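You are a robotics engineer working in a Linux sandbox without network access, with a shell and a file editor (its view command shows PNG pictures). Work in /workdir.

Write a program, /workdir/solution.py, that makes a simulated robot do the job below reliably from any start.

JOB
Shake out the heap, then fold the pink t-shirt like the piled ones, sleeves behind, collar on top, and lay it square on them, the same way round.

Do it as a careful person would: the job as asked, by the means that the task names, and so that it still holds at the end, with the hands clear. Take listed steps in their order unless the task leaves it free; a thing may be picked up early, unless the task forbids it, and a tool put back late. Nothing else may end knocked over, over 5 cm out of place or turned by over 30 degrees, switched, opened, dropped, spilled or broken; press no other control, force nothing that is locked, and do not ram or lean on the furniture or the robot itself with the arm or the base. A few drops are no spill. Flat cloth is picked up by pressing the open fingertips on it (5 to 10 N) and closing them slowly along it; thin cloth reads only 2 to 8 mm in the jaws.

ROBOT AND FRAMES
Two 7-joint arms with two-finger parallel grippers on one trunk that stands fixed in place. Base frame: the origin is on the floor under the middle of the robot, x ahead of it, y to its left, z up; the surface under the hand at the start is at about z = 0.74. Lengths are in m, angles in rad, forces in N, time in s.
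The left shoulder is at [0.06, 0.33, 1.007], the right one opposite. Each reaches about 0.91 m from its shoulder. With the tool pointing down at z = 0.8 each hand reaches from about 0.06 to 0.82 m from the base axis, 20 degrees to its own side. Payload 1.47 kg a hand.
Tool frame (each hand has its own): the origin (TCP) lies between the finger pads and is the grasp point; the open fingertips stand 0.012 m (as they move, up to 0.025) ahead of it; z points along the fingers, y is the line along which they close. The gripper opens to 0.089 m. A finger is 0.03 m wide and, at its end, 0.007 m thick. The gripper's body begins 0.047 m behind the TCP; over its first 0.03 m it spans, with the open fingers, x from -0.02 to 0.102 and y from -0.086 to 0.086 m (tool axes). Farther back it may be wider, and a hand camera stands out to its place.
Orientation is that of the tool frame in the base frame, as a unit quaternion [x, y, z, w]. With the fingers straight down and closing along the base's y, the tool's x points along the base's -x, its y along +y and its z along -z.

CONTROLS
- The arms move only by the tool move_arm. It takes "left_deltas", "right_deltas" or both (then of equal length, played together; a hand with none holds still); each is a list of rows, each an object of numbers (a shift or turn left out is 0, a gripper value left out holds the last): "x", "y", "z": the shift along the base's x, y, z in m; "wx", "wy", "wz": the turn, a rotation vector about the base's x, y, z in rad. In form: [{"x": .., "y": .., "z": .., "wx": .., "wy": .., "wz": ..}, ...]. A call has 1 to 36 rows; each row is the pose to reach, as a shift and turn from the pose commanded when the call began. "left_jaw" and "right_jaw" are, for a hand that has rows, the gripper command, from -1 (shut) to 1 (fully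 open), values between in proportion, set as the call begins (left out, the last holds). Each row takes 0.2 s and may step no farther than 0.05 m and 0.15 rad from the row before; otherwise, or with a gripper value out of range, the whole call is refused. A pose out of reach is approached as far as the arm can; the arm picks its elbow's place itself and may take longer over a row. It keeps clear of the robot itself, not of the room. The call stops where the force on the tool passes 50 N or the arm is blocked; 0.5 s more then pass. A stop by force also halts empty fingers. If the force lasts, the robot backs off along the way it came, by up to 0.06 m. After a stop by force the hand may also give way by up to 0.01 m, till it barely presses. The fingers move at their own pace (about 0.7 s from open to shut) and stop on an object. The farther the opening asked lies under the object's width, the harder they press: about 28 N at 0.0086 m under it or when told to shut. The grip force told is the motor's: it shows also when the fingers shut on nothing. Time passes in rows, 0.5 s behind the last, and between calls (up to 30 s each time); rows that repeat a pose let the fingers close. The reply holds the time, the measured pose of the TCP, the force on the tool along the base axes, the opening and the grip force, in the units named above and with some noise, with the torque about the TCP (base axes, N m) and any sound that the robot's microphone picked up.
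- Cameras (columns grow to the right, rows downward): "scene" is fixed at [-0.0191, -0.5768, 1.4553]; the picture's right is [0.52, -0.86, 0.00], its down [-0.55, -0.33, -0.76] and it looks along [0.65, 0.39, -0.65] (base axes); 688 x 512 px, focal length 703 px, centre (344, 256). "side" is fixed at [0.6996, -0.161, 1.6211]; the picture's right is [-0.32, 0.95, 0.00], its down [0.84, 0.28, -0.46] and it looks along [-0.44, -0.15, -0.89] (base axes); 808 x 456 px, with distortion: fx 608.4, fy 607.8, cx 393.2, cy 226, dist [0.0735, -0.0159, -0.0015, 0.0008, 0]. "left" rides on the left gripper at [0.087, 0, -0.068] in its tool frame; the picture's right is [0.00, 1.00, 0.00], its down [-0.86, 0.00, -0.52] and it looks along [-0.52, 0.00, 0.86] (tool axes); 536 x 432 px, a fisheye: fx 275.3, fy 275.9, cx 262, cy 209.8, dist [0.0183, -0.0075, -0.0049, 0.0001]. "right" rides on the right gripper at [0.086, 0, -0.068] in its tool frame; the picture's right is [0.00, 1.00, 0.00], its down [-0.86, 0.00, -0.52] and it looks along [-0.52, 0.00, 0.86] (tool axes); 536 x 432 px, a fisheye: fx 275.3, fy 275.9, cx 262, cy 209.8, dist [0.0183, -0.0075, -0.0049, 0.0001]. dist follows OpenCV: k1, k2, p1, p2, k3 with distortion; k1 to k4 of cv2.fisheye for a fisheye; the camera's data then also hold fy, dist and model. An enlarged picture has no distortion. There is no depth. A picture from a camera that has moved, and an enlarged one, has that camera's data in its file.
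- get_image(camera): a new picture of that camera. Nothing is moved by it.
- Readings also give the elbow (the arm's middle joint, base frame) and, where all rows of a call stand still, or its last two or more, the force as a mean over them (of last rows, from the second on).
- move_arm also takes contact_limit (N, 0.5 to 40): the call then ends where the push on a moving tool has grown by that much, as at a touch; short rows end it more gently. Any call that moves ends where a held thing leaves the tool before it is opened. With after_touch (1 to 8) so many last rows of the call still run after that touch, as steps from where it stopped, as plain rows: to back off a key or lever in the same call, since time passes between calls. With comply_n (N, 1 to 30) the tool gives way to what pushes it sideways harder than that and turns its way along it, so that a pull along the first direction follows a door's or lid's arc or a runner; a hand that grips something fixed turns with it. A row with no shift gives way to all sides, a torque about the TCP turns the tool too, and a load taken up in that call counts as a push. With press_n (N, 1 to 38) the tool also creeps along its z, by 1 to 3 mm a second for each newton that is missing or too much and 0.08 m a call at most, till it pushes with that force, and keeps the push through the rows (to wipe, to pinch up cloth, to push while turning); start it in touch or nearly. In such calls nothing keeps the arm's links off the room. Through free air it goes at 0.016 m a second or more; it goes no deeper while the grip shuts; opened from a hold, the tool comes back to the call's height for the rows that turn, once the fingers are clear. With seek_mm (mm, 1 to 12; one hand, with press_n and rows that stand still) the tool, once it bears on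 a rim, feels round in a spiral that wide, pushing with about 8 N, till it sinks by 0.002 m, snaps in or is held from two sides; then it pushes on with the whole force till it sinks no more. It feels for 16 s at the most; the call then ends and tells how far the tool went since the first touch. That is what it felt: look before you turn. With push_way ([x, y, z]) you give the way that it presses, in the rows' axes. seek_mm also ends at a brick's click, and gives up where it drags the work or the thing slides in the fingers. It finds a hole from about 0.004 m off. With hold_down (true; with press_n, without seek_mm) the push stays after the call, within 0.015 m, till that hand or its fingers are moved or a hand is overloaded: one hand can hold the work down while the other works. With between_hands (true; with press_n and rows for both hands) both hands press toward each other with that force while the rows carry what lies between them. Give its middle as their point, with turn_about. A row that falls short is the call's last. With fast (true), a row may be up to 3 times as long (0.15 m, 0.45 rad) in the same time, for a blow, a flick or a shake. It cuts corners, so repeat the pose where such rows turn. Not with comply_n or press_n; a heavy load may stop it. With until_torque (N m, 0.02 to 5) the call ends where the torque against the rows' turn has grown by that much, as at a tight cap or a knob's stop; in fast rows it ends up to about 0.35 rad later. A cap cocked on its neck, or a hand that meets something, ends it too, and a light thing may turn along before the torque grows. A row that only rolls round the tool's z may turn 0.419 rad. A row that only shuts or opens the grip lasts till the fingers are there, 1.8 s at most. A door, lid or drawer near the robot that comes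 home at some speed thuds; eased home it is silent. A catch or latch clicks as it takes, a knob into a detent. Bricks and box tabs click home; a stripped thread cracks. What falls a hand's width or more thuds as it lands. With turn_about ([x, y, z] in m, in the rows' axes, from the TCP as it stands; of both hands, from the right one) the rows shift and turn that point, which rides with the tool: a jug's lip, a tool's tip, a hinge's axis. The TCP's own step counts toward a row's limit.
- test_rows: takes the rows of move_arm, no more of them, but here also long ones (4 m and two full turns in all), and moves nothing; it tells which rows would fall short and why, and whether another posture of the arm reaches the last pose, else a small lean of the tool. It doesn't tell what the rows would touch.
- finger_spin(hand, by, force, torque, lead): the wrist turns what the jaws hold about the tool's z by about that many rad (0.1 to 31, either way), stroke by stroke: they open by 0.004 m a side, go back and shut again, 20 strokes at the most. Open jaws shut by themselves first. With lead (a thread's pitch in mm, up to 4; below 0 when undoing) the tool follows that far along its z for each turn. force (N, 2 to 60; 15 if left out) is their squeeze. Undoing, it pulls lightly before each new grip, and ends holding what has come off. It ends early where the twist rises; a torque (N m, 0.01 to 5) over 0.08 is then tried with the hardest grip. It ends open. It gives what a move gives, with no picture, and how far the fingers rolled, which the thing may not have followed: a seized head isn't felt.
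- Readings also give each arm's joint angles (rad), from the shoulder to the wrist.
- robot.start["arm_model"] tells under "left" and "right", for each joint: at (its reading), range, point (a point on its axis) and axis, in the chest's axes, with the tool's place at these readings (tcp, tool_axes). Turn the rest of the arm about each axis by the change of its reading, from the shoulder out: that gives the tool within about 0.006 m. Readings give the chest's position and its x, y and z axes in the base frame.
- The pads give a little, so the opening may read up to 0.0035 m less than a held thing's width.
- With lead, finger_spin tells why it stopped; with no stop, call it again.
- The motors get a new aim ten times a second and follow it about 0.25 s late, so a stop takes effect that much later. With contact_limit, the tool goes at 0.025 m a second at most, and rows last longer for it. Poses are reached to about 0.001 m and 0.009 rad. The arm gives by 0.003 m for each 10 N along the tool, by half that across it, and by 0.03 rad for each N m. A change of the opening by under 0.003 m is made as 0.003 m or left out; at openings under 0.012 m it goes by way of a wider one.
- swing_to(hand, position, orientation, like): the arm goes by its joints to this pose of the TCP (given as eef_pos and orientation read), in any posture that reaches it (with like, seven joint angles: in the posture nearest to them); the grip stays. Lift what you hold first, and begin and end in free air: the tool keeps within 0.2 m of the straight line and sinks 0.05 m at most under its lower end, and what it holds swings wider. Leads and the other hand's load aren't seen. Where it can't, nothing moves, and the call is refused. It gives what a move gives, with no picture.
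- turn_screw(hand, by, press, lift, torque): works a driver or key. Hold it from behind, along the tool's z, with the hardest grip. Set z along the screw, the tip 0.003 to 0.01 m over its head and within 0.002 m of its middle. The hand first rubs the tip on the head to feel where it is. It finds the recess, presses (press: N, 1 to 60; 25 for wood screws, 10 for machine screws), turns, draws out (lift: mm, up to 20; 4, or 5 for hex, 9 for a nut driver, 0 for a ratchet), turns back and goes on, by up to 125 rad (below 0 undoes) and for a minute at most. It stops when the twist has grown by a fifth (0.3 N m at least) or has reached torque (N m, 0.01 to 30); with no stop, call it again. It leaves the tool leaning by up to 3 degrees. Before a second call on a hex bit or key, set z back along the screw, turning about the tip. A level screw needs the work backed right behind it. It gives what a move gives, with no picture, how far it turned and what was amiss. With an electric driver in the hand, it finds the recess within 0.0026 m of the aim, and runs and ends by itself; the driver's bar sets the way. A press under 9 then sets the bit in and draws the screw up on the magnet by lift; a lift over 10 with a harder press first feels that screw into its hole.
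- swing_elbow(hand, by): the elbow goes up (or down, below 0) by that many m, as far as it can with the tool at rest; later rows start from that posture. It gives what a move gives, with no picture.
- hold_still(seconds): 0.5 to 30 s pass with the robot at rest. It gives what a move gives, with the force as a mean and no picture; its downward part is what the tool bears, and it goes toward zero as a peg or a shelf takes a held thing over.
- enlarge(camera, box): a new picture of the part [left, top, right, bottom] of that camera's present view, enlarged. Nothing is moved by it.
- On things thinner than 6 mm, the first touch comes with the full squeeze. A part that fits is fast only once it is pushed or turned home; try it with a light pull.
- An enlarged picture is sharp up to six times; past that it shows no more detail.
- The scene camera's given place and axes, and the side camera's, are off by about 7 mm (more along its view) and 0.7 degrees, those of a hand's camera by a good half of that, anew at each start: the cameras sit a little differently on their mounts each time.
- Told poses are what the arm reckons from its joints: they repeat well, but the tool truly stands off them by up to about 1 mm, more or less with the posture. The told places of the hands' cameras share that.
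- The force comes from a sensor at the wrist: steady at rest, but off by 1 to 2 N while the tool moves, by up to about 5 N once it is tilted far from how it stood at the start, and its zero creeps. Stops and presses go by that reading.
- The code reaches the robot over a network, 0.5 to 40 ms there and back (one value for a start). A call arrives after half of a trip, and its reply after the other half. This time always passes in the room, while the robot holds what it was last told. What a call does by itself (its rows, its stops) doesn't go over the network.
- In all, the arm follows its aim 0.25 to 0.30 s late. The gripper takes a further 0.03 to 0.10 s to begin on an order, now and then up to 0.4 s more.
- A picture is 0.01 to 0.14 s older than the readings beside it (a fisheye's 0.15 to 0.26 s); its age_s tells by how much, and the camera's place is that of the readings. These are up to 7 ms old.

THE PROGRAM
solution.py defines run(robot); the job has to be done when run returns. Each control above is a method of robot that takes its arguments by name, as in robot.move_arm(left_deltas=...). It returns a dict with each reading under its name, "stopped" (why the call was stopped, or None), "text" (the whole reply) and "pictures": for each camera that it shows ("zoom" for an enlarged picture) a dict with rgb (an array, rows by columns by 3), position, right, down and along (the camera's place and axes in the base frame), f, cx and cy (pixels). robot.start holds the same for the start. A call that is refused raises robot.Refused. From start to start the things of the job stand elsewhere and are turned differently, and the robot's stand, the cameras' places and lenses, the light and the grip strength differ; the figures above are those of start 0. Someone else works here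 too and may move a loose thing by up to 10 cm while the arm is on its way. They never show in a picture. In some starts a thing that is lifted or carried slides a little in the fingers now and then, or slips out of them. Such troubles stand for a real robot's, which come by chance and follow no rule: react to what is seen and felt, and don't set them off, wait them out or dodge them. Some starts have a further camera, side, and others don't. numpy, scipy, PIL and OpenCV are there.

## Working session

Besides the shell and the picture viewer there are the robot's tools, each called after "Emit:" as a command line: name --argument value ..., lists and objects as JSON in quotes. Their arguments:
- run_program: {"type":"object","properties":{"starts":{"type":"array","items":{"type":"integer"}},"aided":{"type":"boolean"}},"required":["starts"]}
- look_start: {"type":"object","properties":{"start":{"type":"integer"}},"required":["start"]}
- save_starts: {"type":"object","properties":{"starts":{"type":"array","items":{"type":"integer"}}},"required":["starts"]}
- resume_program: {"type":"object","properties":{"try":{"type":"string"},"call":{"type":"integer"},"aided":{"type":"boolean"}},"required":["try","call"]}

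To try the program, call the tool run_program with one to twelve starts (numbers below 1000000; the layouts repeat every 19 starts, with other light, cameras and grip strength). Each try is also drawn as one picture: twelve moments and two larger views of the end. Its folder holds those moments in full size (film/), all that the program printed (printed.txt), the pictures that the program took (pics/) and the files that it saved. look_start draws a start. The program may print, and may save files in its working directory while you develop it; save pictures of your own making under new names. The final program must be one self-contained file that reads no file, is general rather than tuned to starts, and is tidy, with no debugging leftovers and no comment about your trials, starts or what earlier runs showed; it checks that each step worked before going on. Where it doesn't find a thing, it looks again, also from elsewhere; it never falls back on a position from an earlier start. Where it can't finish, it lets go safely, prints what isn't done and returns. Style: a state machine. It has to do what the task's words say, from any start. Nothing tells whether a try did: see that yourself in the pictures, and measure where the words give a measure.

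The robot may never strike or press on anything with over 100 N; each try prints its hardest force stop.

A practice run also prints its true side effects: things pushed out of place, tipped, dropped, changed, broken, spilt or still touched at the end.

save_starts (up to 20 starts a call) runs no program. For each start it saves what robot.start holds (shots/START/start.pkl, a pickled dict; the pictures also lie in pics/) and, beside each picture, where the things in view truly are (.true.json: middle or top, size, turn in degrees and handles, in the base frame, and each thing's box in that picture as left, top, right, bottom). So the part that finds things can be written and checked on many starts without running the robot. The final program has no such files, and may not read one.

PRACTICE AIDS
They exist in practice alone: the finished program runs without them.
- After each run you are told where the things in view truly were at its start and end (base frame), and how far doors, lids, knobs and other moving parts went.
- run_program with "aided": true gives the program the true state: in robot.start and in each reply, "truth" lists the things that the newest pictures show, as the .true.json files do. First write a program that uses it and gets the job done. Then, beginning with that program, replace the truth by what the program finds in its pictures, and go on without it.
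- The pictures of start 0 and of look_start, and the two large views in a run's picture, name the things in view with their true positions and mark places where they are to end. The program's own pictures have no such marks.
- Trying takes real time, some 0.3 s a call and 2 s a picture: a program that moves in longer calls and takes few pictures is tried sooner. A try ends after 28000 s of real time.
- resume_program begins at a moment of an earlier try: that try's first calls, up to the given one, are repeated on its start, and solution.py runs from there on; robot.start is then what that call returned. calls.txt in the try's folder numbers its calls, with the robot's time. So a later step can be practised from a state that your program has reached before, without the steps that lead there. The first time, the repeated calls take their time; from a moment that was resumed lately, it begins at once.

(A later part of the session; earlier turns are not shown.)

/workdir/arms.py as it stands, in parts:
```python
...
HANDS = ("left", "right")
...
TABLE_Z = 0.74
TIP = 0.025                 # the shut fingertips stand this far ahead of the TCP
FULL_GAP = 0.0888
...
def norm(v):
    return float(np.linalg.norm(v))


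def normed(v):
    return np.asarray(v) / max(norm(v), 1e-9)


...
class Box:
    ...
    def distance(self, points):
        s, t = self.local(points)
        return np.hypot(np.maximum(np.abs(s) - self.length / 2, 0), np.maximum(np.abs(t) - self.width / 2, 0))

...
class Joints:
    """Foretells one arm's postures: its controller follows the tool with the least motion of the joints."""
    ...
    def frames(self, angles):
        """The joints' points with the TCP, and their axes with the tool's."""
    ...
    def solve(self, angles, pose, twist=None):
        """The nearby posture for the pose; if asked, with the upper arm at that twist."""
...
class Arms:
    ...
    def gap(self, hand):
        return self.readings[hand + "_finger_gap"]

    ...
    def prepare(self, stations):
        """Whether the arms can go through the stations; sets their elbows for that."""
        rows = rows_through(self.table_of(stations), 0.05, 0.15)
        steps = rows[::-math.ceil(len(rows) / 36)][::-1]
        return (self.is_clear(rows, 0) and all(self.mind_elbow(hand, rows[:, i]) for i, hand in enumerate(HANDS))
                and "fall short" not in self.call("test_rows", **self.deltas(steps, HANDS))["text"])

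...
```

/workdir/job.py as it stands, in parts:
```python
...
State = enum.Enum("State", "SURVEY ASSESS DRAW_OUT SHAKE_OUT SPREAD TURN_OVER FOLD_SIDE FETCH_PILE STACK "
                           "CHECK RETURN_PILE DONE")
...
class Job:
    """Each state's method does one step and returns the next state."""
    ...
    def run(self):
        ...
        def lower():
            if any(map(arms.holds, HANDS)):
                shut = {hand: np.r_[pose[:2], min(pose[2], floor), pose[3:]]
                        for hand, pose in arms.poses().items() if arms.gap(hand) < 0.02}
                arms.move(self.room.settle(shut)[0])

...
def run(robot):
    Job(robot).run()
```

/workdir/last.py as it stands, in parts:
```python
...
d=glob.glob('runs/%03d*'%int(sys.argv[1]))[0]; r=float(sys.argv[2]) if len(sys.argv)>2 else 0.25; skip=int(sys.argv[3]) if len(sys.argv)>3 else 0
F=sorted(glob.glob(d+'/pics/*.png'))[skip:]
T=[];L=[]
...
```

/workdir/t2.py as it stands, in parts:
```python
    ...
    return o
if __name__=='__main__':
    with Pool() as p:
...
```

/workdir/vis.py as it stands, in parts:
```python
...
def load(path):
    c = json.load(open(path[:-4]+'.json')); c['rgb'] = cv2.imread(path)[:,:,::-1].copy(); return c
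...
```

```bash
cd /workdir && cat t10.py summ.py packs.py tops.py exp.py
```

```text
from job import *
import pickle
np.set_printoptions(suppress=True,precision=2)
S=pickle.load(open('shots/0/start.pkl','rb')); J=Joints(S,'right'); print(J.ranges.T)
q0=np.array([-1.59,-1.03,1.,0.87,1.35,2.01,0.41])+[0.02,0.021,0.047,0.003,-0.056,-0.028,0.004]
P=[([0.443,0.131,1.192,0.3,0.1,0],None),([0.394,-0.195,1.079,0.25,0,0],(-0.06,1.12)),([0.438,0.107,1.191,0.3,0.1,0],(-0.09,1.18)),([0.541,0.047,0.833,-0.02,0.17,-1.43],(-0.04,1.05)),([0.537,0.089,0.746,-0.02,0.17,-1.43],(-0.04,1.01)),([0.533,0.087,1.027,-0.02,0.17,-1.43],(-0.09,1.14)),([0.591,-0.251,1.035,0,0.13,-1.62],(-0.14,1.16)),([0.591,-0.251,0.985,0,0.13,-1.62],None),([0.47,-0.245,0.88,0.15,0.15,-1.62],None),([0.358,-0.237,0.798,0.2,0.17,-1.62],(-0.44,1.28)),([0.346,-0.239,0.835,0.2,0.17,-1.62],(-0.47,1.25)),([0.39,-0.27,0.91,0.25,0.17,-1.62],None)]
def go(q):
    for (a,_),(b,E) in zip(P,P[1:]):
        for k in np.linspace(0,1,12): q=J.solve(q,np.array(a)*(1-k)+np.array(b)*k)
        print(q,J.frames(q)[0][3],E)
go(q0)
print()
for tw in (2.1,np.pi-0.5,np.pi):
    ps=J.twisting(q0,np.array(P[0][0]),tw); print(tw,len(ps),J.allow(ps),[np.abs(a-b).max().round(2) for a,b in zip(ps,ps[1:])]); 
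go(ps[-1])
import sys,glob,re
# summ.py RUN : one line of states per start, plus troubles and misfits
for d in sorted(glob.glob('runs/%03d_*'%int(sys.argv[1])),key=lambda d:int(d.split('start')[1].split('_')[0])):
    n=int(d.split('start')[1].split('_')[0]); o=[]; ex=[]; t=0
    for l in open(d+'/log.txt'):
        m=re.match(r'== (\w+) \[(\d+)\]',l)
        if m: o.append(m.group(1)[:4]+m.group(2))
        elif l.startswith('!!'): o.append('<'+l[3:90].strip()+'>')
        elif l.startswith('   misfit'): ex.append(l.strip())
        elif 'Traceback' in l: o.append('CRASH')
        elif 'swing]' in l: o.append('~')
        m=re.search(r't=([\d.]+)',l)
        if m: t=m.group(1)
    print(f'{n}({n%19}) t={t}',' '.join(o))
    if len(sys.argv)>2:
        for e in ex[:1] if sys.argv[2]=='1' else ex: print('     ',e)
import sys,glob,pickle,re
from job import *
np.set_printoptions(precision=0,suppress=True,linewidth=220)
# packs.py RUNS : every packet look, in the true pile's frame when known
for run in sys.argv[1:]:
  for d in sorted(glob.glob('runs/%03d_*'%int(run))):
    for f in sorted(glob.glob(d+'/top_*pink_check.jpg'))[:1]:
        c,mid,h,t=pickle.load(open(f[:f.index('_pink')]+'.pkl','rb')); v=TopView(c,mid,0.2,h); p=v.patch(v.pink); b=p.folded_box()
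        if b is None: print(d,'no star'); continue
        S=np.linspace(-0.095,0.085,7); r,l=p.sides(b,S); sl,of=np.polyfit(S,(r+l)/2,1); b=Box(b.at(0,of),unit(heading(b.way)+sl),b.length,b.width); r,l=p.sides(b,S)
        st=b.local(p.star()[0]); a=wrap(5*(p.star()[1]-heading(b.way)))/5
        hull=cv2.convexHull(p.outline.astype('f4')); R=cv2.minAreaRect(hull)[1]
        print(d[5:].replace('_start',' '),'w',(l-r)*1e3,'star s %.0f t %.0f a %.0f'%(st[0]*1e3,st[1]*1e3,math.degrees(a)),'neck',t and np.array(b.local(np.array(t['neck'][:2])))*1e3,'rect %.0fx%.0f fill %.2f hull %.2f'%(max(R)*1e3,min(R)*1e3,p.area/R[0]/R[1],cv2.contourArea(hull)/R[0]/R[1]),'top',t and t['top_z'], t and t.get('size'))
import sys,glob,cv2,numpy as np
from vis import sheet
# tops.py RUN [starts,comma or all] [from:to] [tile]
run=int(sys.argv[1]); st=sys.argv[2] if len(sys.argv)>2 else 'all'; sl=sys.argv[3] if len(sys.argv)>3 else ':'; w=int(sys.argv[4]) if len(sys.argv)>4 else 160
R=[]
for d in sorted(glob.glob('runs/%03d_*'%run),key=lambda d:int(d.split('start')[1].split('_')[0])):
    n=d.split('start')[1]
    if st!='all' and n not in st.split(','): continue
    F=sorted(glob.glob(d+'/top_*pink*.jpg'))
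    F=eval('F['+sl+']') if ':' in sl else [f for f in F if any(k in f for k in sl.split(','))]
    R.append([(cv2.imread(f)[:,:,::-1],n+' '+f.split('/')[-1][4:-4].replace('_pink_',' ')) for f in F])
if len(sys.argv)>5: A=[t for r in R for t in r]; c=int(sys.argv[5])
else:
    c=max(map(len,R)); A=[t for r in R for t in r+[(np.zeros((9,9,3),'u1'),'')]*(c-len(r))]
sheet([a for a,_ in A],c,'v/a.jpg',(w,w),[b for _,b in A])
from dev import *
import re
def pop():
    q=json.load(open('/workdir/queue.json')); json.dump(q[1:],open('/workdir/queue.json','w')); return q[0]
def restore(robot,run,call):
    d=f'/workdir/runs/{run}'; robot.start['arm_model']=robot.start.get('arm_model') or pickle.load(open('/workdir/shots/0/start.pkl','rb'))['arm_model']; j=Job(robot); j.shaken=True; j.visits[State.DRAW_OUT]=1
    for l in open(d+'/log.txt'):
        m=re.search(r'\[(\d+)[\] ]',l)
        if m and not l.startswith('room') and int(m.group(1))>call: break
        if l.startswith('room'):
            r=j.room; r.near,r.right,r.left,r.pile_height=map(float,l[6:-2].split())
        m=re.match(r'LOOK (\d+) pile \((.*?),(.*?),(.*?),(.*?)x(.*?)\)',l)
        if m:
            x,y,a,L,W=map(float,m.groups()[1:]); j.room.pile=Box((x,y),unit(math.radians(a)),L+0.01,W+0.008); j.home=j.home or j.room.pile
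        m=re.match(r'LOOK (\d+) \[',l)
        if m: k=int(m.group(1))
    c,mid,h,t=pickle.load(open(f'{d}/top_{k:02d}.pkl','rb')); v=TopView(c,mid,0.42,h); j.cloth=v.patch(v.pink); j.expected=j.cloth.middle
    j.fetched=norm(j.home.middle-j.room.pile.middle)>0.02
    return j
def snap(j,*cams):
    for c in cams: j.arms.call('get_image',camera=c)
def report(j):
    j.realpile,j.realheight=j.room.pile,j.room.pile_height
    j.room.pile,j.room.pile_height=j.target
    p=j.find("pink",j.room.pile.middle,j.room.pile_height+0.018,0.45); t=truth(j.arms); pile=j.room.pile
    j.packet=p; r,l=p.sides(pile,[-0.09,-0.045,0,0.045,0.075])
    print('misfit',j.misfit(p),'L',l,'R',r,'w',l-r)
    if t: print('own',np.array(pile.local(np.array(t['own_corners']+[t['neck']])[:,:2])).T.ravel(),'corn',np.array(pile.local(np.array(t['corners'])[:,:2])).T.ravel(),t['top_z'])

def strip_frame(cloth):
    frame = cloth.front()
    right, left = cloth.sides(frame, FOLD_STATIONS)
    slope, offset = np.polyfit(FOLD_STATIONS, (right + left) / 2, 1)
    return Box(frame.at(0, offset), unit(heading(frame.way) + slope), 0, 0)
def stack(self,grip=0.028,gap=0.04,force=9,pull=0,endpull=0,fast=0,look=(),leans=(0.5,0.27),tilt=0.3,low=0,**k):
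    cloth, pile = self.cloth, self.room.pile; frame=strip_frame(cloth)
    print('strip',np.diff(cloth.sides(frame,[-0.27,-0.18,-0.09,0,0.08]),axis=0)[0],'star t %.3f'%frame.local(cloth.star()[0])[1])
    fold = frame.local(cloth.outline)[0].max() - pile.length
    (right,), (left,) = cloth.sides(frame, [fold])
    points = np.array([frame.at(fold, (right + left) / 2 + t) for t in (grip, -grip)])
    self.target=pile,self.room.pile_height
    tracks=np.array(stack_tracks(points, frame.way, pile, self.room.pile_height, tilt))
    out=(tracks[0,:,:2]-tracks[1,:,:2]); out/=np.linalg.norm(out,axis=1,keepdims=True)
    for tr,sg,l,l0 in zip(tracks,(1,-1),leans,(0.5,0.27)):
        tr[1:,:2]+=sg*out[1:]*pull/2
        tr[7:,:2]+=sg*out[7:]*endpull/2
        tr[:,3:5]-=sg*out*(l-l0)
        tr[8,2]-=low
    way = self.arms.take([self.room.plan(HANDS,tracks)], gap, force=force)
    print('gaps',[self.arms.gap(h) for h in HANDS],'leans',[np.hypot(*self.arms.pose(h)[3:5]).round(2) for h in HANDS])
    if fast:
        self.arms.carry(*way[:-3],step=fast,fast=True); self.arms.carry(way[-3],step=0.025)
    else:
        self.arms.carry(*way[:2], step=0.035)
        self.arms.carry(*way[2:4], step=0.03, turn=0.1, rest=3)
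        snap(self,*look)
        self.arms.carry(*way[4:-2], step=0.025)
    self.arms.release(*way[-2:], gap=0.025)
def pat(self,side=-1,s=0.05,gap=0.05,z=0.028,over=0.012,**k):
    pile=self.room.pile; hand='right' if side<0 else 'left'; h=self.room.pile_height; out=side*across(pile.way); spin=heading(out)
    e=pile.width/2+FINGER_WIDTH/2
    path=[(e+0.045,0.13),(e+0.045,z-0.005),(e+0.002,z-0.005),(e+0.001,h-0.004),(e-over,h-0.003),(e+0.02,h),(e+0.02,0.13)]
    tr,_=wound(hand,np.array([pose_at(pile.at(s,side*t),zz,spin) for t,zz in path]))
    self.arms.travel({hand:tr[0]},gap)
    self.arms.move({hand:tr[1]}); self.arms.move(*[{hand:p} for p in tr[2:5]],step=0.008,rest=1); self.arms.move(*[{hand:p} for p in tr[5:]])
def stackpat(self,pats=(),**k):
    stack(self,**k)
    for p in pats: report(self); pat(self,**p)
def tp(j,name='teal'):
    t=truth(j.arms,name); return Box(np.array(t['centre'][:2]),unit(math.radians(t['yaw']+90)),0.229,0.189)
def offs(j):
    j.arms.call('get_image',camera='right')
    P=tp(j); t=truth(j.arms); pu=truth(j.arms,'purple')
    return P,np.array([P.local(np.array(t['centre'][:2]))[1],P.local(np.array(t['neck'][:2]))[1],P.local(np.array(t['centre'][:2]))[0],P.local(np.array(pu['centre'][:2]))[1] if pu else 9])*1e3
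def pushes(j,seq=(),**k):
    P,o=offs(j); print(o)
    for side,length,step,lean,kw in seq:
        j.room.pile=P; track=push_way(j.room,P,(side*np.pi/2,length,0),(lean,))
        above,_=j.room.settle({"right": shifted(track[0], (0, 0, 0.12))}); j.arms.travel(above)
        touch=j.feel_down(shifted(track[0], (0, 0, 0.06)), TABLE_Z - 0.03)
        st=[{"right": np.r_[pose[:2], touch[2] + 0.0025, pose[3:]]} for pose in track]
        j.arms.move(st[1],step=0.01)
        j.arms.move(*st[2:-1],step=step,rest=2,**kw); j.arms.move(st[-1]); j.arms.move(j.room.settle(raised(st[-1], 0.2))[0])
        P,o2=offs(j); print(side,length,step,lean,kw,'shift',o2-o,'now',o2); o=o2
    j.room.pile=P; j.target=P,j.room.pile_height
```

```bash
cd /workdir && ls runs/046_start140 | head -30; head -c 1500 runs/046_start140/calls.txt; echo; grep -h "swing\]" runs/04[46]_*/log.txt | awk '{print $3,$4,$5,$6,$7,$8,$9,$10,$11}' | cut -c1-60 | head -80; grep -l swing_elbow runs/*/calls.txt | head
```

```text
calls.txt
film
film.png
log.txt
pics
printed.txt
solution.py
top_01.pkl
top_01_teal_survey.jpg
top_02.pkl
top_02_pink_survey.jpg
top_03.pkl
top_03_pink_draw_out.jpg
top_04.pkl
top_04_pink_shake_out.jpg
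top_05.pkl
top_05_pink_shake_out.jpg
top_06.pkl
top_06_teal_spread.jpg
top_07.pkl
top_07_pink_spread.jpg
top_08.pkl
top_08_pink_fold_side.jpg
top_09.pkl
top_09_pink_fold_side.jpg
top_10.pkl
top_10_teal_fetch_pile.jpg
top_11.pkl
top_11_pink_stack.jpg
top_12.pkl
1 1.4 s swing_to
2 1.4 s test_rows
3 4.8 s move_arm
4 4.8 s get_image
5 5.1 s test_rows
6 6.7 s move_arm
7 6.7 s get_image
8 6.8 s test_rows
9 8.3 s move_arm
10 9.4 s move_arm
11 12.3 s move_arm
12 13.4 s move_arm
13 13.5 s test_rows
14 15.0 s move_arm
15 15.0 s enlarge
16 15.4 s test_rows
17 17.3 s move_arm
18 17.3 s enlarge
19 17.8 s test_rows
20 20.5 s move_arm
21 20.6 s test_rows
22 22.5 s move_arm
23 25.2 s move_arm
24 30.8 s move_arm
25 33.9 s move_arm
26 35.5 s move_arm
27 39.6 s move_arm
28 40.6 s move_arm
29 41.5 s move_arm
30 41.5 s test_rows
31 44.8 s move_arm
32 44.8 s enlarge
33 45.4 s test_rows
34 47.2 s move_arm
35 47.3 s test_rows
36 48.4 s move_arm
37 50.6 s move_arm
38 51.5 s move_arm
39 54.2 s move_arm
40 56.4 s move_arm
41 57.2 s move_arm
42 59.4 s move_arm
43 63.4 s move_arm
44 64.6 s move_arm
45 65.6 s move_arm
46 65.6 s test_rows
47 67.8 s move_arm
48 67.8 s enlarge
49 68.4 s test_rows
50 70.8 s move_arm
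51 70.8 s test_rows
52 72.8 s move_arm
53 74.9 s move_arm
54 80.5 s move_arm
55 83.3 s move_arm
56 85.8 s move_arm
57 86.6 s move_arm
58 88.9 s move_arm
59 92.8 s move_arm
60 93.7 s move_arm
61 95.5 s move_arm
62 95.5 s test_rows
63 98.4 s move_arm
64 98.4 s enlarge
65 98.7 s test_rows
66 101.3 s move_arm
67 101.3 s enlarge
68 112.7 s test_rows
69 114.4 s move_arm
70 114.5 s test_rows
71 115.6 s move_arm
72 117.2 s move_arm
73 122.8 s move_arm
74 125.7 s move_arm
75 127.2 s move_arm
76 132.7 s move_arm
77 133.6 s move_arm
78 134.7 s move_arm
79 134.8 s 
right [ 0.61 0.01 0.22 1.35 -0.19 1.62 0.82]
right [ 0.34 0.01 0.5 1.35 -0.19 1.62 0.82]
right [ 0.79 0.16 0.23 1.18 -0.26 1.61 0.97]
right [ 0.57 0.18 0.5 1.18 -0.32 1.62 1.
right [ 1.62 0.36 -1. 1.04 0.14 1.7 0.71]
right [ 1.31 0.26 -0.5 1.05 -0.06 1.69 0.82]
right [ 0.94 0.24 -0. 1.04 -0.21 1.7 0.9
left [ 0.93 0.18 0.17 2.14 -0.34 0.47 2.87]
left [ 0.61 0.21 0.5 2.13 -0.47 0.5 2.96]
right [ 2.44 -0.11 -1.43 1.37 -0.32 1.65 0.95]
right [ 1.88 -0.04 -0.95 1.38 -0.23 1.63 0.89]
right [ 1.38 -0.03 -0.48 1.38 -0.21 1.63 0.87]
right [ 0.89 -0.02 -0. 1.38 -0.19 1.62 0.86]
right [ 0.52 -0.46 0. 2.13 0. 1.47 -2.62]
right [ 0.38 -0.5 0. 2.67 -0. 0.97 0.
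right [ 0.33 0.23 0.45 2.12 -0.14 0.82 -0.1
right [ 0.77 0.21 0. 2.12 0. 0.82 -0.2
right [ 0.85 0.21 0.23 1.15 -0.29 1.57 1.05]
right [ 0.64 0.22 0.5 1.15 -0.36 1.58 1.08]
left [ 0.3 -0.64 -0.38 2.25 -0.22 1.49 0.02]
left [-0.23 -0.58 0. 2.26 0. 1.46 -0.22] [
right [ 0.5 0. 0.33 1.35 -0.18 1.61 0.81]
right [ 0.17 0. 0.66 1.35 -0.18 1.61 0.81]
right [-0.16 0.01 1. 1.35 -0.19 1.62 0.82] [
right [ 0.44 0.09 0.55 1.25 -0.26 1.67 0.94]
right [ 0.06 0.14 1. 1.24 -0.33 1.69 0.99]
right [ 0.77 -0.45 -0.37 2.08 -0.16 1.49 -2.7
right [ 0.28 -0.41 -0. 2.09 -0. 1.47 -2.86]
right [ 0.25 0.64 0.39 1.55 -0.05 0.91 1.97]
right [ 0.56 0.6 -0. 1.55 0.23 0.93 1.8
right [ 0.73 -0.5 -0.36 2.11 -0.17 1.51 -2.72]
right [ 0.24 -0.46 -0. 2.12 0. 1.49 -2.9
right [ 0.2 0.94 0.71 1.02 -0.67 1.45 -0.86]
right [ 0.37 0.85 0.35 1.04 -0.4 1.37 -0.97]
right [ 0.56 0.83 0. 1.06 -0.13 1.33 -1.09]
right [ 0.63 -0.21 -0.75 2.46 -0.2 0.83 1.66]
right [ 0.25 -0.16 -0.38 2.47 -0.09 0.82 1.57]
right [-0.13 -0.15 -0. 2.47 -0. 0.82 1.51] [
left [ 1.11 0.2 -0. 2.11 -0.33 0.48 2.94]
left [ 0.27 -0.63 -0.35 2.25 -0.2 1.5 -0.
left [-0.23 -0.58 -0. 2.25 0. 1.47 -0.23] [
left [-0.25 0.12 0.72 2.27 -0.11 0.79 1.09] [
left [ 0.1 0.1 0.36 2.27 -0.05 0.79 1.05]
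left [ 0.46 0.09 0. 2.27 -0. 0.78 1.01]
right [ 2.29 0. -1.45 1.36 -0.19 1.62 0.82]
right [ 1.81 0. -0.96 1.35 -0.19 1.62 0.82]
right [ 1.33 0. -0.48 1.35 -0.19 1.62 0.82]
right [ 0.85 0. -0. 1.35 -0.19 1.62 0.82]
right [ 0.1 -1.2 -0.36 3.04 -0.16 1.19 1.61]
right [-0.25 -1.14 -0. 3.03 0.22 1.2 1.29] [-0.001
left [ 1.32 -1.01 -1. 2.28 -0.65 1.72 0.77]
left [ 0.31 -0.64 -0.38 2.25 -0.23 1.5 0.01]
left [-0.23 -0.58 0. 2.26 -0. 1.46 -0.23] [
right [ 0.76 -0.1 0. 1.47 -0.17 1.59 0.74]
right [ 0.76 -0.44 -0. 2.8 -0. 0.78 1.67]
right [ 0.77 -0.1 -0. 1.47 -0.17 1.59 0.75]
right [ 0.45 0.09 0.5 1.26 -0.24 1.66 0.91]
right [-0.63 0.89 -0.49 1.04 0.36 1.25 0.65] [-0.003
right [-0.9 0.84 -0. 1.05 -0.04 1.22 0.82] [
right [ 1.59 0.38 -0.98 1.01 0.16 1.71 0.72]
right [ 1.29 0.29 -0.49 1.01 -0.05 1.7 0.83]
right [ 0.95 0.27 -0. 1.01 -0.21 1.72 0.91]
left [ 0.83 0.31 0.16 1.97 -0.32 0.5 2.79]
left [ 0.51 0.35 0.5 1.96 -0.52 0.55 2.92]
right [ 0.55 -0.4 -0. 2.08 0. 1.46 -2.59]
right [ 0.23 0.02 0.72 1.33 -0.22 1.64 0.92]
right [-0.04 0.03 1. 1.33 -0.23 1.65 0.93] [
right [-0.65 0.78 -0.72 1.33 0.51 1.22 0.71] [-0.005
right [-0.88 0.69 -0.36 1.34 0.24 1.16 0.84] [
right [-1.13 0.66 -0. 1.35 -0. 1.14 0.98] [
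right [-0.66 0.11 -0.5 1.57 0.29 1.38 -1.2 ]
left [ 0.55 0.71 -0.27 1.35 0.19 1.11 0.26]
left [ 0.37 0.69 -0. 1.35 -0. 1.1 0.37]
right [ 0.54 -0.29 -0.45 2.66 -0.19 0.75 0.29]
right [ 0.11 -0.26 -0. 2.66 -0.01 0.74 0.15]
left [-0.22 -0.58 0. 2.26 -0. 1.46 -0.22] [-0.013
right [ 0.26 -0.16 0.5 1.51 -0.09 1.59 0.75]
right [-0.25 0.11 -0.92 1.61 0.32 1.37 -1.21] [-0.017
right [-0.67 0.07 -0.46 1.62 0.26 1.36 -1.18] [
right [-1.11 0.07 -0. 1.62 0.23 1.35 -1.15] [
runs/035_start0/calls.txt
runs/035_start79/calls.txt
```

```bash
cd /workdir && ls runs/046_start140/pics | head -50 | tr '\n' ' '; echo; cat runs/046_start140/pics/$(ls runs/046_start140/pics | grep json | sed -n 6p) | head -c 900; echo; cat vis.py | head -40; ls shots; python -c "
import pickle
S=pickle.load(open('shots/0/start.pkl','rb')); print({k:(v if k not in('pictures','arm_model','text') else '...') for k,v in S.items()}); print(S['arm_model']['right']['range'])"
```

```text
000_left.json 000_left.png 000_right.json 000_right.png 000_scene.json 000_scene.png 000_side.json 000_side.png 004_right.json 004_right.png 008_left.json 008_left.png 017_zoom.json 017_zoom.png 020_zoom.json 020_zoom.png 039_zoom.json 039_zoom.png 058_zoom.json 058_zoom.png 080_zoom.json 080_zoom.png 083_zoom.json 083_zoom.png 100_zoom.json 100_zoom.png 116_zoom.json 116_zoom.png 131_zoom.json 131_zoom.png 137_zoom.json 137_zoom.png 140_zoom.json 140_zoom.png 166_zoom.json 166_zoom.png 171_zoom.json 171_zoom.png 177_zoom.json 177_zoom.png 182_zoom.json 182_zoom.png 187_zoom.json 187_zoom.png 193_zoom.json 193_zoom.png 
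{"position": [0.4507, 0.2988, 1.3161], "right": [-0.003, -1.0, -0.0078], "down": [-0.9804, 0.0013, 0.197], "along": [-0.197, 0.0082, -0.9804], "f": 275.3, "cx": 262.0, "cy": 209.8, "fy": 275.9, "dist": [0.0183, -0.0075, -0.0049, 0.0001], "model": "fisheye", "age_s": 0.22}
import numpy as np, cv2, json, pickle
def project(cam, P):
    d = np.asarray(P, float) - np.asarray(cam['position'])
    x, y, z = d @ np.asarray(cam['right']), d @ np.asarray(cam['down']), d @ np.asarray(cam['along'])
    fx, fy = cam['f'], cam.get('fy', cam['f'])
    if cam.get('model') == 'fisheye':
        r = np.hypot(x, y) + 1e-12; th = np.arctan2(r, z); k = cam['dist']; t2 = th*th
        td = th*(1+t2*(k[0]+t2*(k[1]+t2*(k[2]+t2*k[3]))))
        u, v, ok = x/r*td, y/r*td, th < 1.25
    else:
        ok = z > 1e-3; z = np.where(ok, z, 1); u, v = x/z, y/z
        if 'dist' in cam:
            k1,k2,p1,p2,k3 = cam['dist']; r2 = u*u+v*v; ok = ok & (r2 < 1.5)
            s = 1+r2*(k1+r2*(k2+r2*k3))
            u, v = u*s+2*p1*u*v+p2*(r2+2*u*u), v*s+p1*(r2+2*v*v)+2*p2*u*v
    return np.stack([fx*u+cam['cx'], fy*v+cam['cy']], -1), ok
def ortho(cam, x0,x1,y0,y1,res,z=0.74):
    xs = np.arange(x1, x0, -res); ys = np.arange(y1, y0, -res)
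    X, Y = np.meshgrid(xs, ys, indexing='ij')
    uv, ok = project(cam, np.stack([X, Y, np.full_like(X, z)], -1))
    uv[~ok] = -10
    return cv2.remap(np.ascontiguousarray(cam['rgb']), uv[...,0].astype('f4'), uv[...,1].astype('f4'), cv2.INTER_CUBIC)
def load(path):
    c = json.load(open(path[:-4]+'.json')); c['rgb'] = cv2.imread(path)[:,:,::-1].copy(); return c
def sheet(tiles, cols, path, size=None, labels=None):
    out=[]
    for i,t in enumerate(tiles):
        t=np.ascontiguousarray(t)
        if size: t=cv2.resize(t,size,interpolation=cv2.INTER_AREA)
        else: t=t.copy()
        if labels: cv2.putText(t,str(labels[i]),(4,16),0,0.5,(0,0,0),3); cv2.putText(t,str(labels[i]),(4,16),0,0.5,(255,255,0),1)
        out.append(t)
    while len(out)%cols: out.append(out[0]*0)
    cv2.imwrite(path, np.vstack([np.hstack(out[i:i+cols]) for i in range(0,len(out),cols)])[:,:,::-1])
0
1
10
11
12
13
14
15
16
17
18
2
3
4
5
6
7
8
9
{'stopped': None, 'text': '...', 'time': 0.0, 'left_eef_pos': [0.4619, -0.0271, 1.0506], 'left_orientation': [0.0, 1.0, 0.0, 0.0], 'left_force': [0.0, 0.0, 0.0], 'left_wrist_torque': [0.0, 0.0, 0.0], 'left_finger_gap': 0.0888, 'left_gripper_force': 0.0, 'left_joint angles': [0.55, 0.208, 0.202, 1.548, -0.042, 1.389, -2.386], 'left_elbow': [0.1489, 0.263, 1.283], 'right_eef_pos': [0.355, -0.515, 1.1054], 'right_orientation': [0.0, 1.0, 0.0, 0.001], 'right_force': [0.0, 0.0, 0.0], 'right_wrist_torque': [0.0, 0.0, 0.0], 'right_finger_gap': 0.0888, 'right_gripper_force': 0.0, 'right_joint angles': [-1.014, -0.464, 0.339, 2.058, 0.15, 1.524, 2.426], 'right_elbow': [0.029, -0.247, 1.2909], 'chest position': [0.0, 0.0, 1.0069], 'chest axes': [[1.0, 0.0004, 0.0], [-0.0004, 1.0, 0.0], [0.0, 0.0, 1.0]], 'pictures': '...', 'arm_model': '...'}
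[[-3.05433, 3.05433], [-2.02458, 2.05949], [-3.05433, 3.05433], [-0.05236, 3.15905], [-3.05433, 3.05433], [-1.65806, 3.10669], [-3.05433, 3.05433]]
```

```bash
cd /workdir && mkdir -p old/c7 && cp arms.py see.py tracks.py job.py old/c7/ && cat > fake.py <<'EOF'
"""Offline replay: fake.py RUN [starts] - the job on a kinematic robot with a run's recorded pictures."""
import sys,glob,pickle,os,time
from job import *
import job
from vis import load
np.set_printoptions(suppress=True,precision=2,linewidth=200)
class End(Exception): pass
class Fake:
    class Refused(Exception): pass
    def __init__(s,d):
        n=int(d.split('start')[1].split('_')[0]); s.start=pickle.load(open(f'shots/{n%19}/start.pkl','rb'))
        s.J={h:Joints(s.start,h) for h in HANDS}; s.q={h:np.array(s.start[h+'_joint angles']) for h in HANDS}
        s.gap={h:0.0888 for h in HANDS}; s.t=0; s.pics=[f for f in sorted(glob.glob(d+'/pics/*.png')) if '000_' not in f]
        s.stats=[]; s.swings=0; s.short=0
        s.start.update(s.read())
    def tool(s,h,q=None):
        p,a=s.J[h].frames(s.q[h] if q is None else q); return p[7],Rotation.from_matrix(a[7:].T)
    def read(s,stopped=None):
        o={'time':s.t,'stopped':stopped,'text':''}
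        for h in HANDS:
            p,R=s.tool(h); o.update({h+'_eef_pos':p,h+'_orientation':R.as_quat(),h+'_finger_gap':s.gap[h],h+'_joint angles':s.q[h].copy(),h+'_elbow':s.J[h].frames(s.q[h])[0][3],h+'_force':np.zeros(3)})
        return o
    def step(s,h,q,p,R):
        J=s.J[h]
        for _ in range(3):
            P,A=J.frames(q); miss=np.r_[p-P[7],(R*Rotation.from_matrix(A[7:])).as_rotvec()]
            M=np.vstack([np.cross(A[:7],P[7]-P[:7]).T,A[:7].T]); w=np.ones(7)
            for _ in range(3):
                d=w*(M.T@np.linalg.solve((M*w)@M.T+1e-4*np.eye(6),miss)); bad=((q+d<J.ranges[:,0])|(q+d>J.ranges[:,1]))&(w>0)
                if not bad.any(): break
                w[bad]=0
            q=np.clip(q+d,*J.ranges.T)
        return q,norm(J.frames(q)[0][7]-p)+0.1*(R*s.tool(h,q)[1].inv()).magnitude()
    def follow(s,h,rows,floor=None,note=False):
        q=s.q[h]; p0,R0=s.tool(h); a=np.zeros(6)
        for r in rows:
            b=np.array([r[k] for k in 'x y z wx wy wz'.split()]); n=math.ceil(max(norm(b[:3]-a[:3])/0.05,norm(b[3:]-a[3:])/0.15,1e-3))
            for k in np.arange(1,n+1)/n:
                c=a+(b-a)*k; p,R=p0+c[:3],Rotation.from_rotvec(c[3:])*R0
                tip=p+R.apply([0,0,TIP])
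                if floor and tip[2]<floor(tip): return s.step(h,q,p+[0,0,floor(tip)-tip[2]],R)[0],'touch'
                q,miss=s.step(h,q,p,R)
                if miss>0.01: return q,'short'
                if note:
                    P=s.J[h].frames(q)[0]; line=normed(P[5]*0+P[4]-P[1]); up=normed(np.array([0,0,1.])-line*line[2]); e=P[3]-P[1]
                    s.stats.append((h=='right',math.atan2(e@np.cross(line,up),e@up),q[2],P[3][1]))
            a=b
        return q,None
    def floor(s,tip):
        r=s.job.room
        return TABLE_Z+(0.042 if r.pile is None or r.pile.distance(tip[:2])==0 else 0)
    def move_arm(s,**k):
        st=None
        for h in HANDS:
            if h+'_deltas' in k:
                s.q[h],why=s.follow(h,k[h+'_deltas'],s.floor if 'contact_limit' in k else None,True); n=len(k[h+'_deltas'])
                if why=='touch': st='touch'
                if why=='short': s.short+=1
                if 'press_n' in k:
                    p,R=s.tool(h); z=R.apply([0,0,1.]); tip=p+TIP*z; s.q[h]=s.step(h,s.q[h],p+z*(tip[2]-s.floor(tip))/-z[2],R)[0]
                if h+'_jaw' in k: s.gap[h]=(k[h+'_jaw']+1)/2*FULL_GAP or (0.005 if 'press_n' in k else 0)
        s.t+=0.2*n+0.5
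        return s.read(st)
    def test_rows(s,**k):
        return {'text':' '.join('fall short' for h in HANDS if s.follow(h,k[h+'_deltas'])[1])}
    def swing_to(s,hand,position,orientation,like):
        s.swings+=1; s.q[hand]=s.step(hand,np.array(like),np.array(position),Rotation.from_quat(orientation))[0]; s.t+=1.4; return s.read()
    def get_image(s,camera,box=None):
        if not s.pics: raise End
        return {'pictures':{'zoom' if box else camera:load(s.pics.pop(0))}}
    enlarge=get_image
def replay(d,verbose=False):
    f=Fake(d); j=Job(f); f.job=j; out=[]
    job.print=lambda *a: out.append('<'+' '.join(map(str,a))[:70]+'>')
    for st in State:
        if st not in(State.DONE,State.ASSESS):
            def w(inner=getattr(j,st.name.lower()),n=st.name[:4].lower()): out.append(n); return inner()
            setattr(j,st.name.lower(),w)
    t=time.time()
    try: j.run()
    except End: out.append('END')
    S=np.array(f.stats); R=S[S[:,0]==1]; L=S[S[:,0]==0]
    print(d[5:],'cpu %.0f'%(time.time()-t),'swings',f.swings,'short',f.short,'swivel R %.1f L %.1f J3 R %.1f L %.1f wall %.2f'%(abs(R[:,1]).max(),abs(L[:,1]).max(),abs(R[:,2]).max(),abs(L[:,2]).max(),R[:,3].min()-j.room.right),' '.join(out),flush=True)
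if __name__=='__main__':
    for d in sorted(glob.glob('runs/%03d_*'%int(sys.argv[1]))):
        if len(sys.argv)<3 or d.split('start')[1] in sys.argv[2].split(','): replay(d)
EOF
(OMP_NUM_THREADS=1 timeout 560 python fake.py 44 > /tmp/f44.txt 2>&1 &) ; OMP_NUM_THREADS=1 timeout 560 python fake.py 46 140,147,136,138,142,146,148; cat /tmp/f44.txt
```

```text
046_start136 cpu 67 swings 10 short 0 swivel R 1.6 L 0.6 J3 R 2.4 L 0.9 wall 0.40 surv draw shak spre fold fold fetc <FETCH_PILE: the arms block each other's way> fetc <FETCH_PILE: the arms block each other's way> fetc <FETCH_PILE: the arms block each other's way> fetc <FETCH_PILE: the arms block each other's way> fetc <FETCH_PILE: the arms block each other's way> fetc <FETCH_PILE: the arms block each other's way> fetc <FETCH_PILE: the arms block each other's way> END
046_start138 cpu 72 swings 11 short 0 swivel R 0.8 L 0.5 J3 R 2.3 L 1.1 wall 0.21 surv draw shak shak draw shak shak spre fold fold fetc stac chec <The shirt is taken off the pile again: it does not fit the pile's edge> draw draw END
046_start140 cpu 26 swings 7 short 0 swivel R 1.9 L 0.5 J3 R 2.7 L 0.8 wall 0.18 surv draw shak shak spre fold fold fetc stac chec <The pink t-shirt lies folded on the pile.>
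046_start142 cpu 35 swings 5 short 0 swivel R 0.7 L 0.6 J3 R 2.5 L 3.0 wall 0.12 surv draw shak shak spre fold fold fetc stac chec <The pink t-shirt lies folded on the pile.>
046_start146 cpu 70 swings 13 short 0 swivel R 0.6 L 0.7 J3 R 1.3 L 1.3 wall 0.50 surv draw shak draw shak shak shak draw shak shak shak spre turn draw shak shak spre fold fold fetc stac chec <The shirt is taken off the pile again: it does not fit the pile's edge> draw END
046_start147 cpu 33 swings 7 short 1 swivel R 0.8 L 0.7 J3 R 2.3 L 1.2 wall 0.14 surv draw shak <SHAKE_OUT: the right arm fell short by 0.414 m> shak spre fold fold fetc stac chec <The shirt is taken off the pile again: it does not fit the pile's edge> draw END
046_start148 cpu 30 swings 10 short 0 swivel R 0.8 L 1.6 J3 R 1.8 L 2.4 wall 0.52 surv draw shak shak shak draw shak shak spre spre spre fold fold fetc stac chec retu chec <The pink t-shirt lies folded on the pile.>
044_start114 cpu 44 swings 5 short 0 swivel R 0.5 L 0.6 J3 R 1.1 L 0.9 wall 0.50 surv draw shak shak draw shak shak spre fold fold fetc stac chec retu chec <The pink t-shirt lies folded on the pile.>
044_start115 cpu 26 swings 4 short 0 swivel R 0.8 L 0.7 J3 R 2.4 L 1.2 wall 0.64 surv draw shak shak spre fold fold fold fold draw <ASSESS: the arms block each other's way> END
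044_start116 cpu 48 swings 12 short 1 swivel R 0.7 L 0.7 J3 R 1.8 L 1.4 wall 0.14 surv draw shak shak spre fold fold <FOLD_SIDE: the right arm fell short by 0.192 m> fetc stac chec retu chec <The pink t-shirt lies folded on the pile.>
numpy/_core/fromnumeric.py:3860: RuntimeWarning: Mean of empty slice.
  return _methods._mean(a, axis=axis, dtype=dtype,
numpy/_core/_methods.py:136: RuntimeWarning: invalid value encountered in divide
  ret = um.true_divide(
044_start117 cpu 2 swings 0 short 0 swivel R 0.4 L 0.3 J3 R 0.5 L 0.3 wall 0.28 surv <SURVEY: the arms block each other's way> surv <SURVEY: the table's right edge is not seen> surv <SURVEY: the arms block each other's way> surv <SURVEY: the table's right edge is not seen> <Not done: SURVEY failed too often. The pink t-shirt does not lie neatl>
044_start118 cpu 35 swings 4 short 0 swivel R 1.2 L 0.2 J3 R 2.4 L 0.3 wall 0.10 surv draw shak spre fold fold fetc <FETCH_PILE: the arms block each other's way> fetc END
044_start122 cpu 22 swings 7 short 1 swivel R 0.7 L 0.8 J3 R 1.4 L 2.5 wall 0.28 surv draw shak shak spre fold fold <ASSESS: the left arm fell short by 0.269 m> fetc stac chec retu chec <The pink t-shirt lies folded on the pile.>
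044_start124 cpu 25 swings 4 short 0 swivel R 0.9 L 0.6 J3 R 1.4 L 0.7 wall 0.53 surv draw shak shak spre fold fold fetc stac chec <The shirt is taken off the pile again: it does not fit the pile's edge> draw END
044_start125 cpu 55 swings 4 short 1 swivel R 0.6 L 0.6 J3 R 1.0 L 2.3 wall 0.54 surv draw shak draw shak shak shak <SHAKE_OUT: the left arm fell short by 0.057 m> draw shak shak spre turn turn END
044_start126 cpu 30 swings 4 short 0 swivel R 0.5 L 0.6 J3 R 1.3 L 0.5 wall 0.56 surv draw shak shak spre fold fold fetc stac chec retu chec <The shirt is taken off the pile again: it does not fit the pile's edge> draw END
044_start130 cpu 30 swings 7 short 0 swivel R 0.7 L 0.5 J3 R 2.6 L 0.5 wall 0.46 surv draw shak spre shak spre fold fold fetc stac chec <The shirt is taken off the pile again: it does not fit the pile's edge> draw END
044_start131 cpu 1 swings 0 short 0 swivel R 0.5 L 0.2 J3 R 0.5 L 0.2 wall 0.13 surv <SURVEY: the table's left edge is not seen> surv <SURVEY: the table's left edge is not seen> surv <SURVEY: the table's right edge is not seen> surv <SURVEY: the arms block each other's way> <Not done: SURVEY failed too often. The pink t-shirt does not lie neatl>
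```

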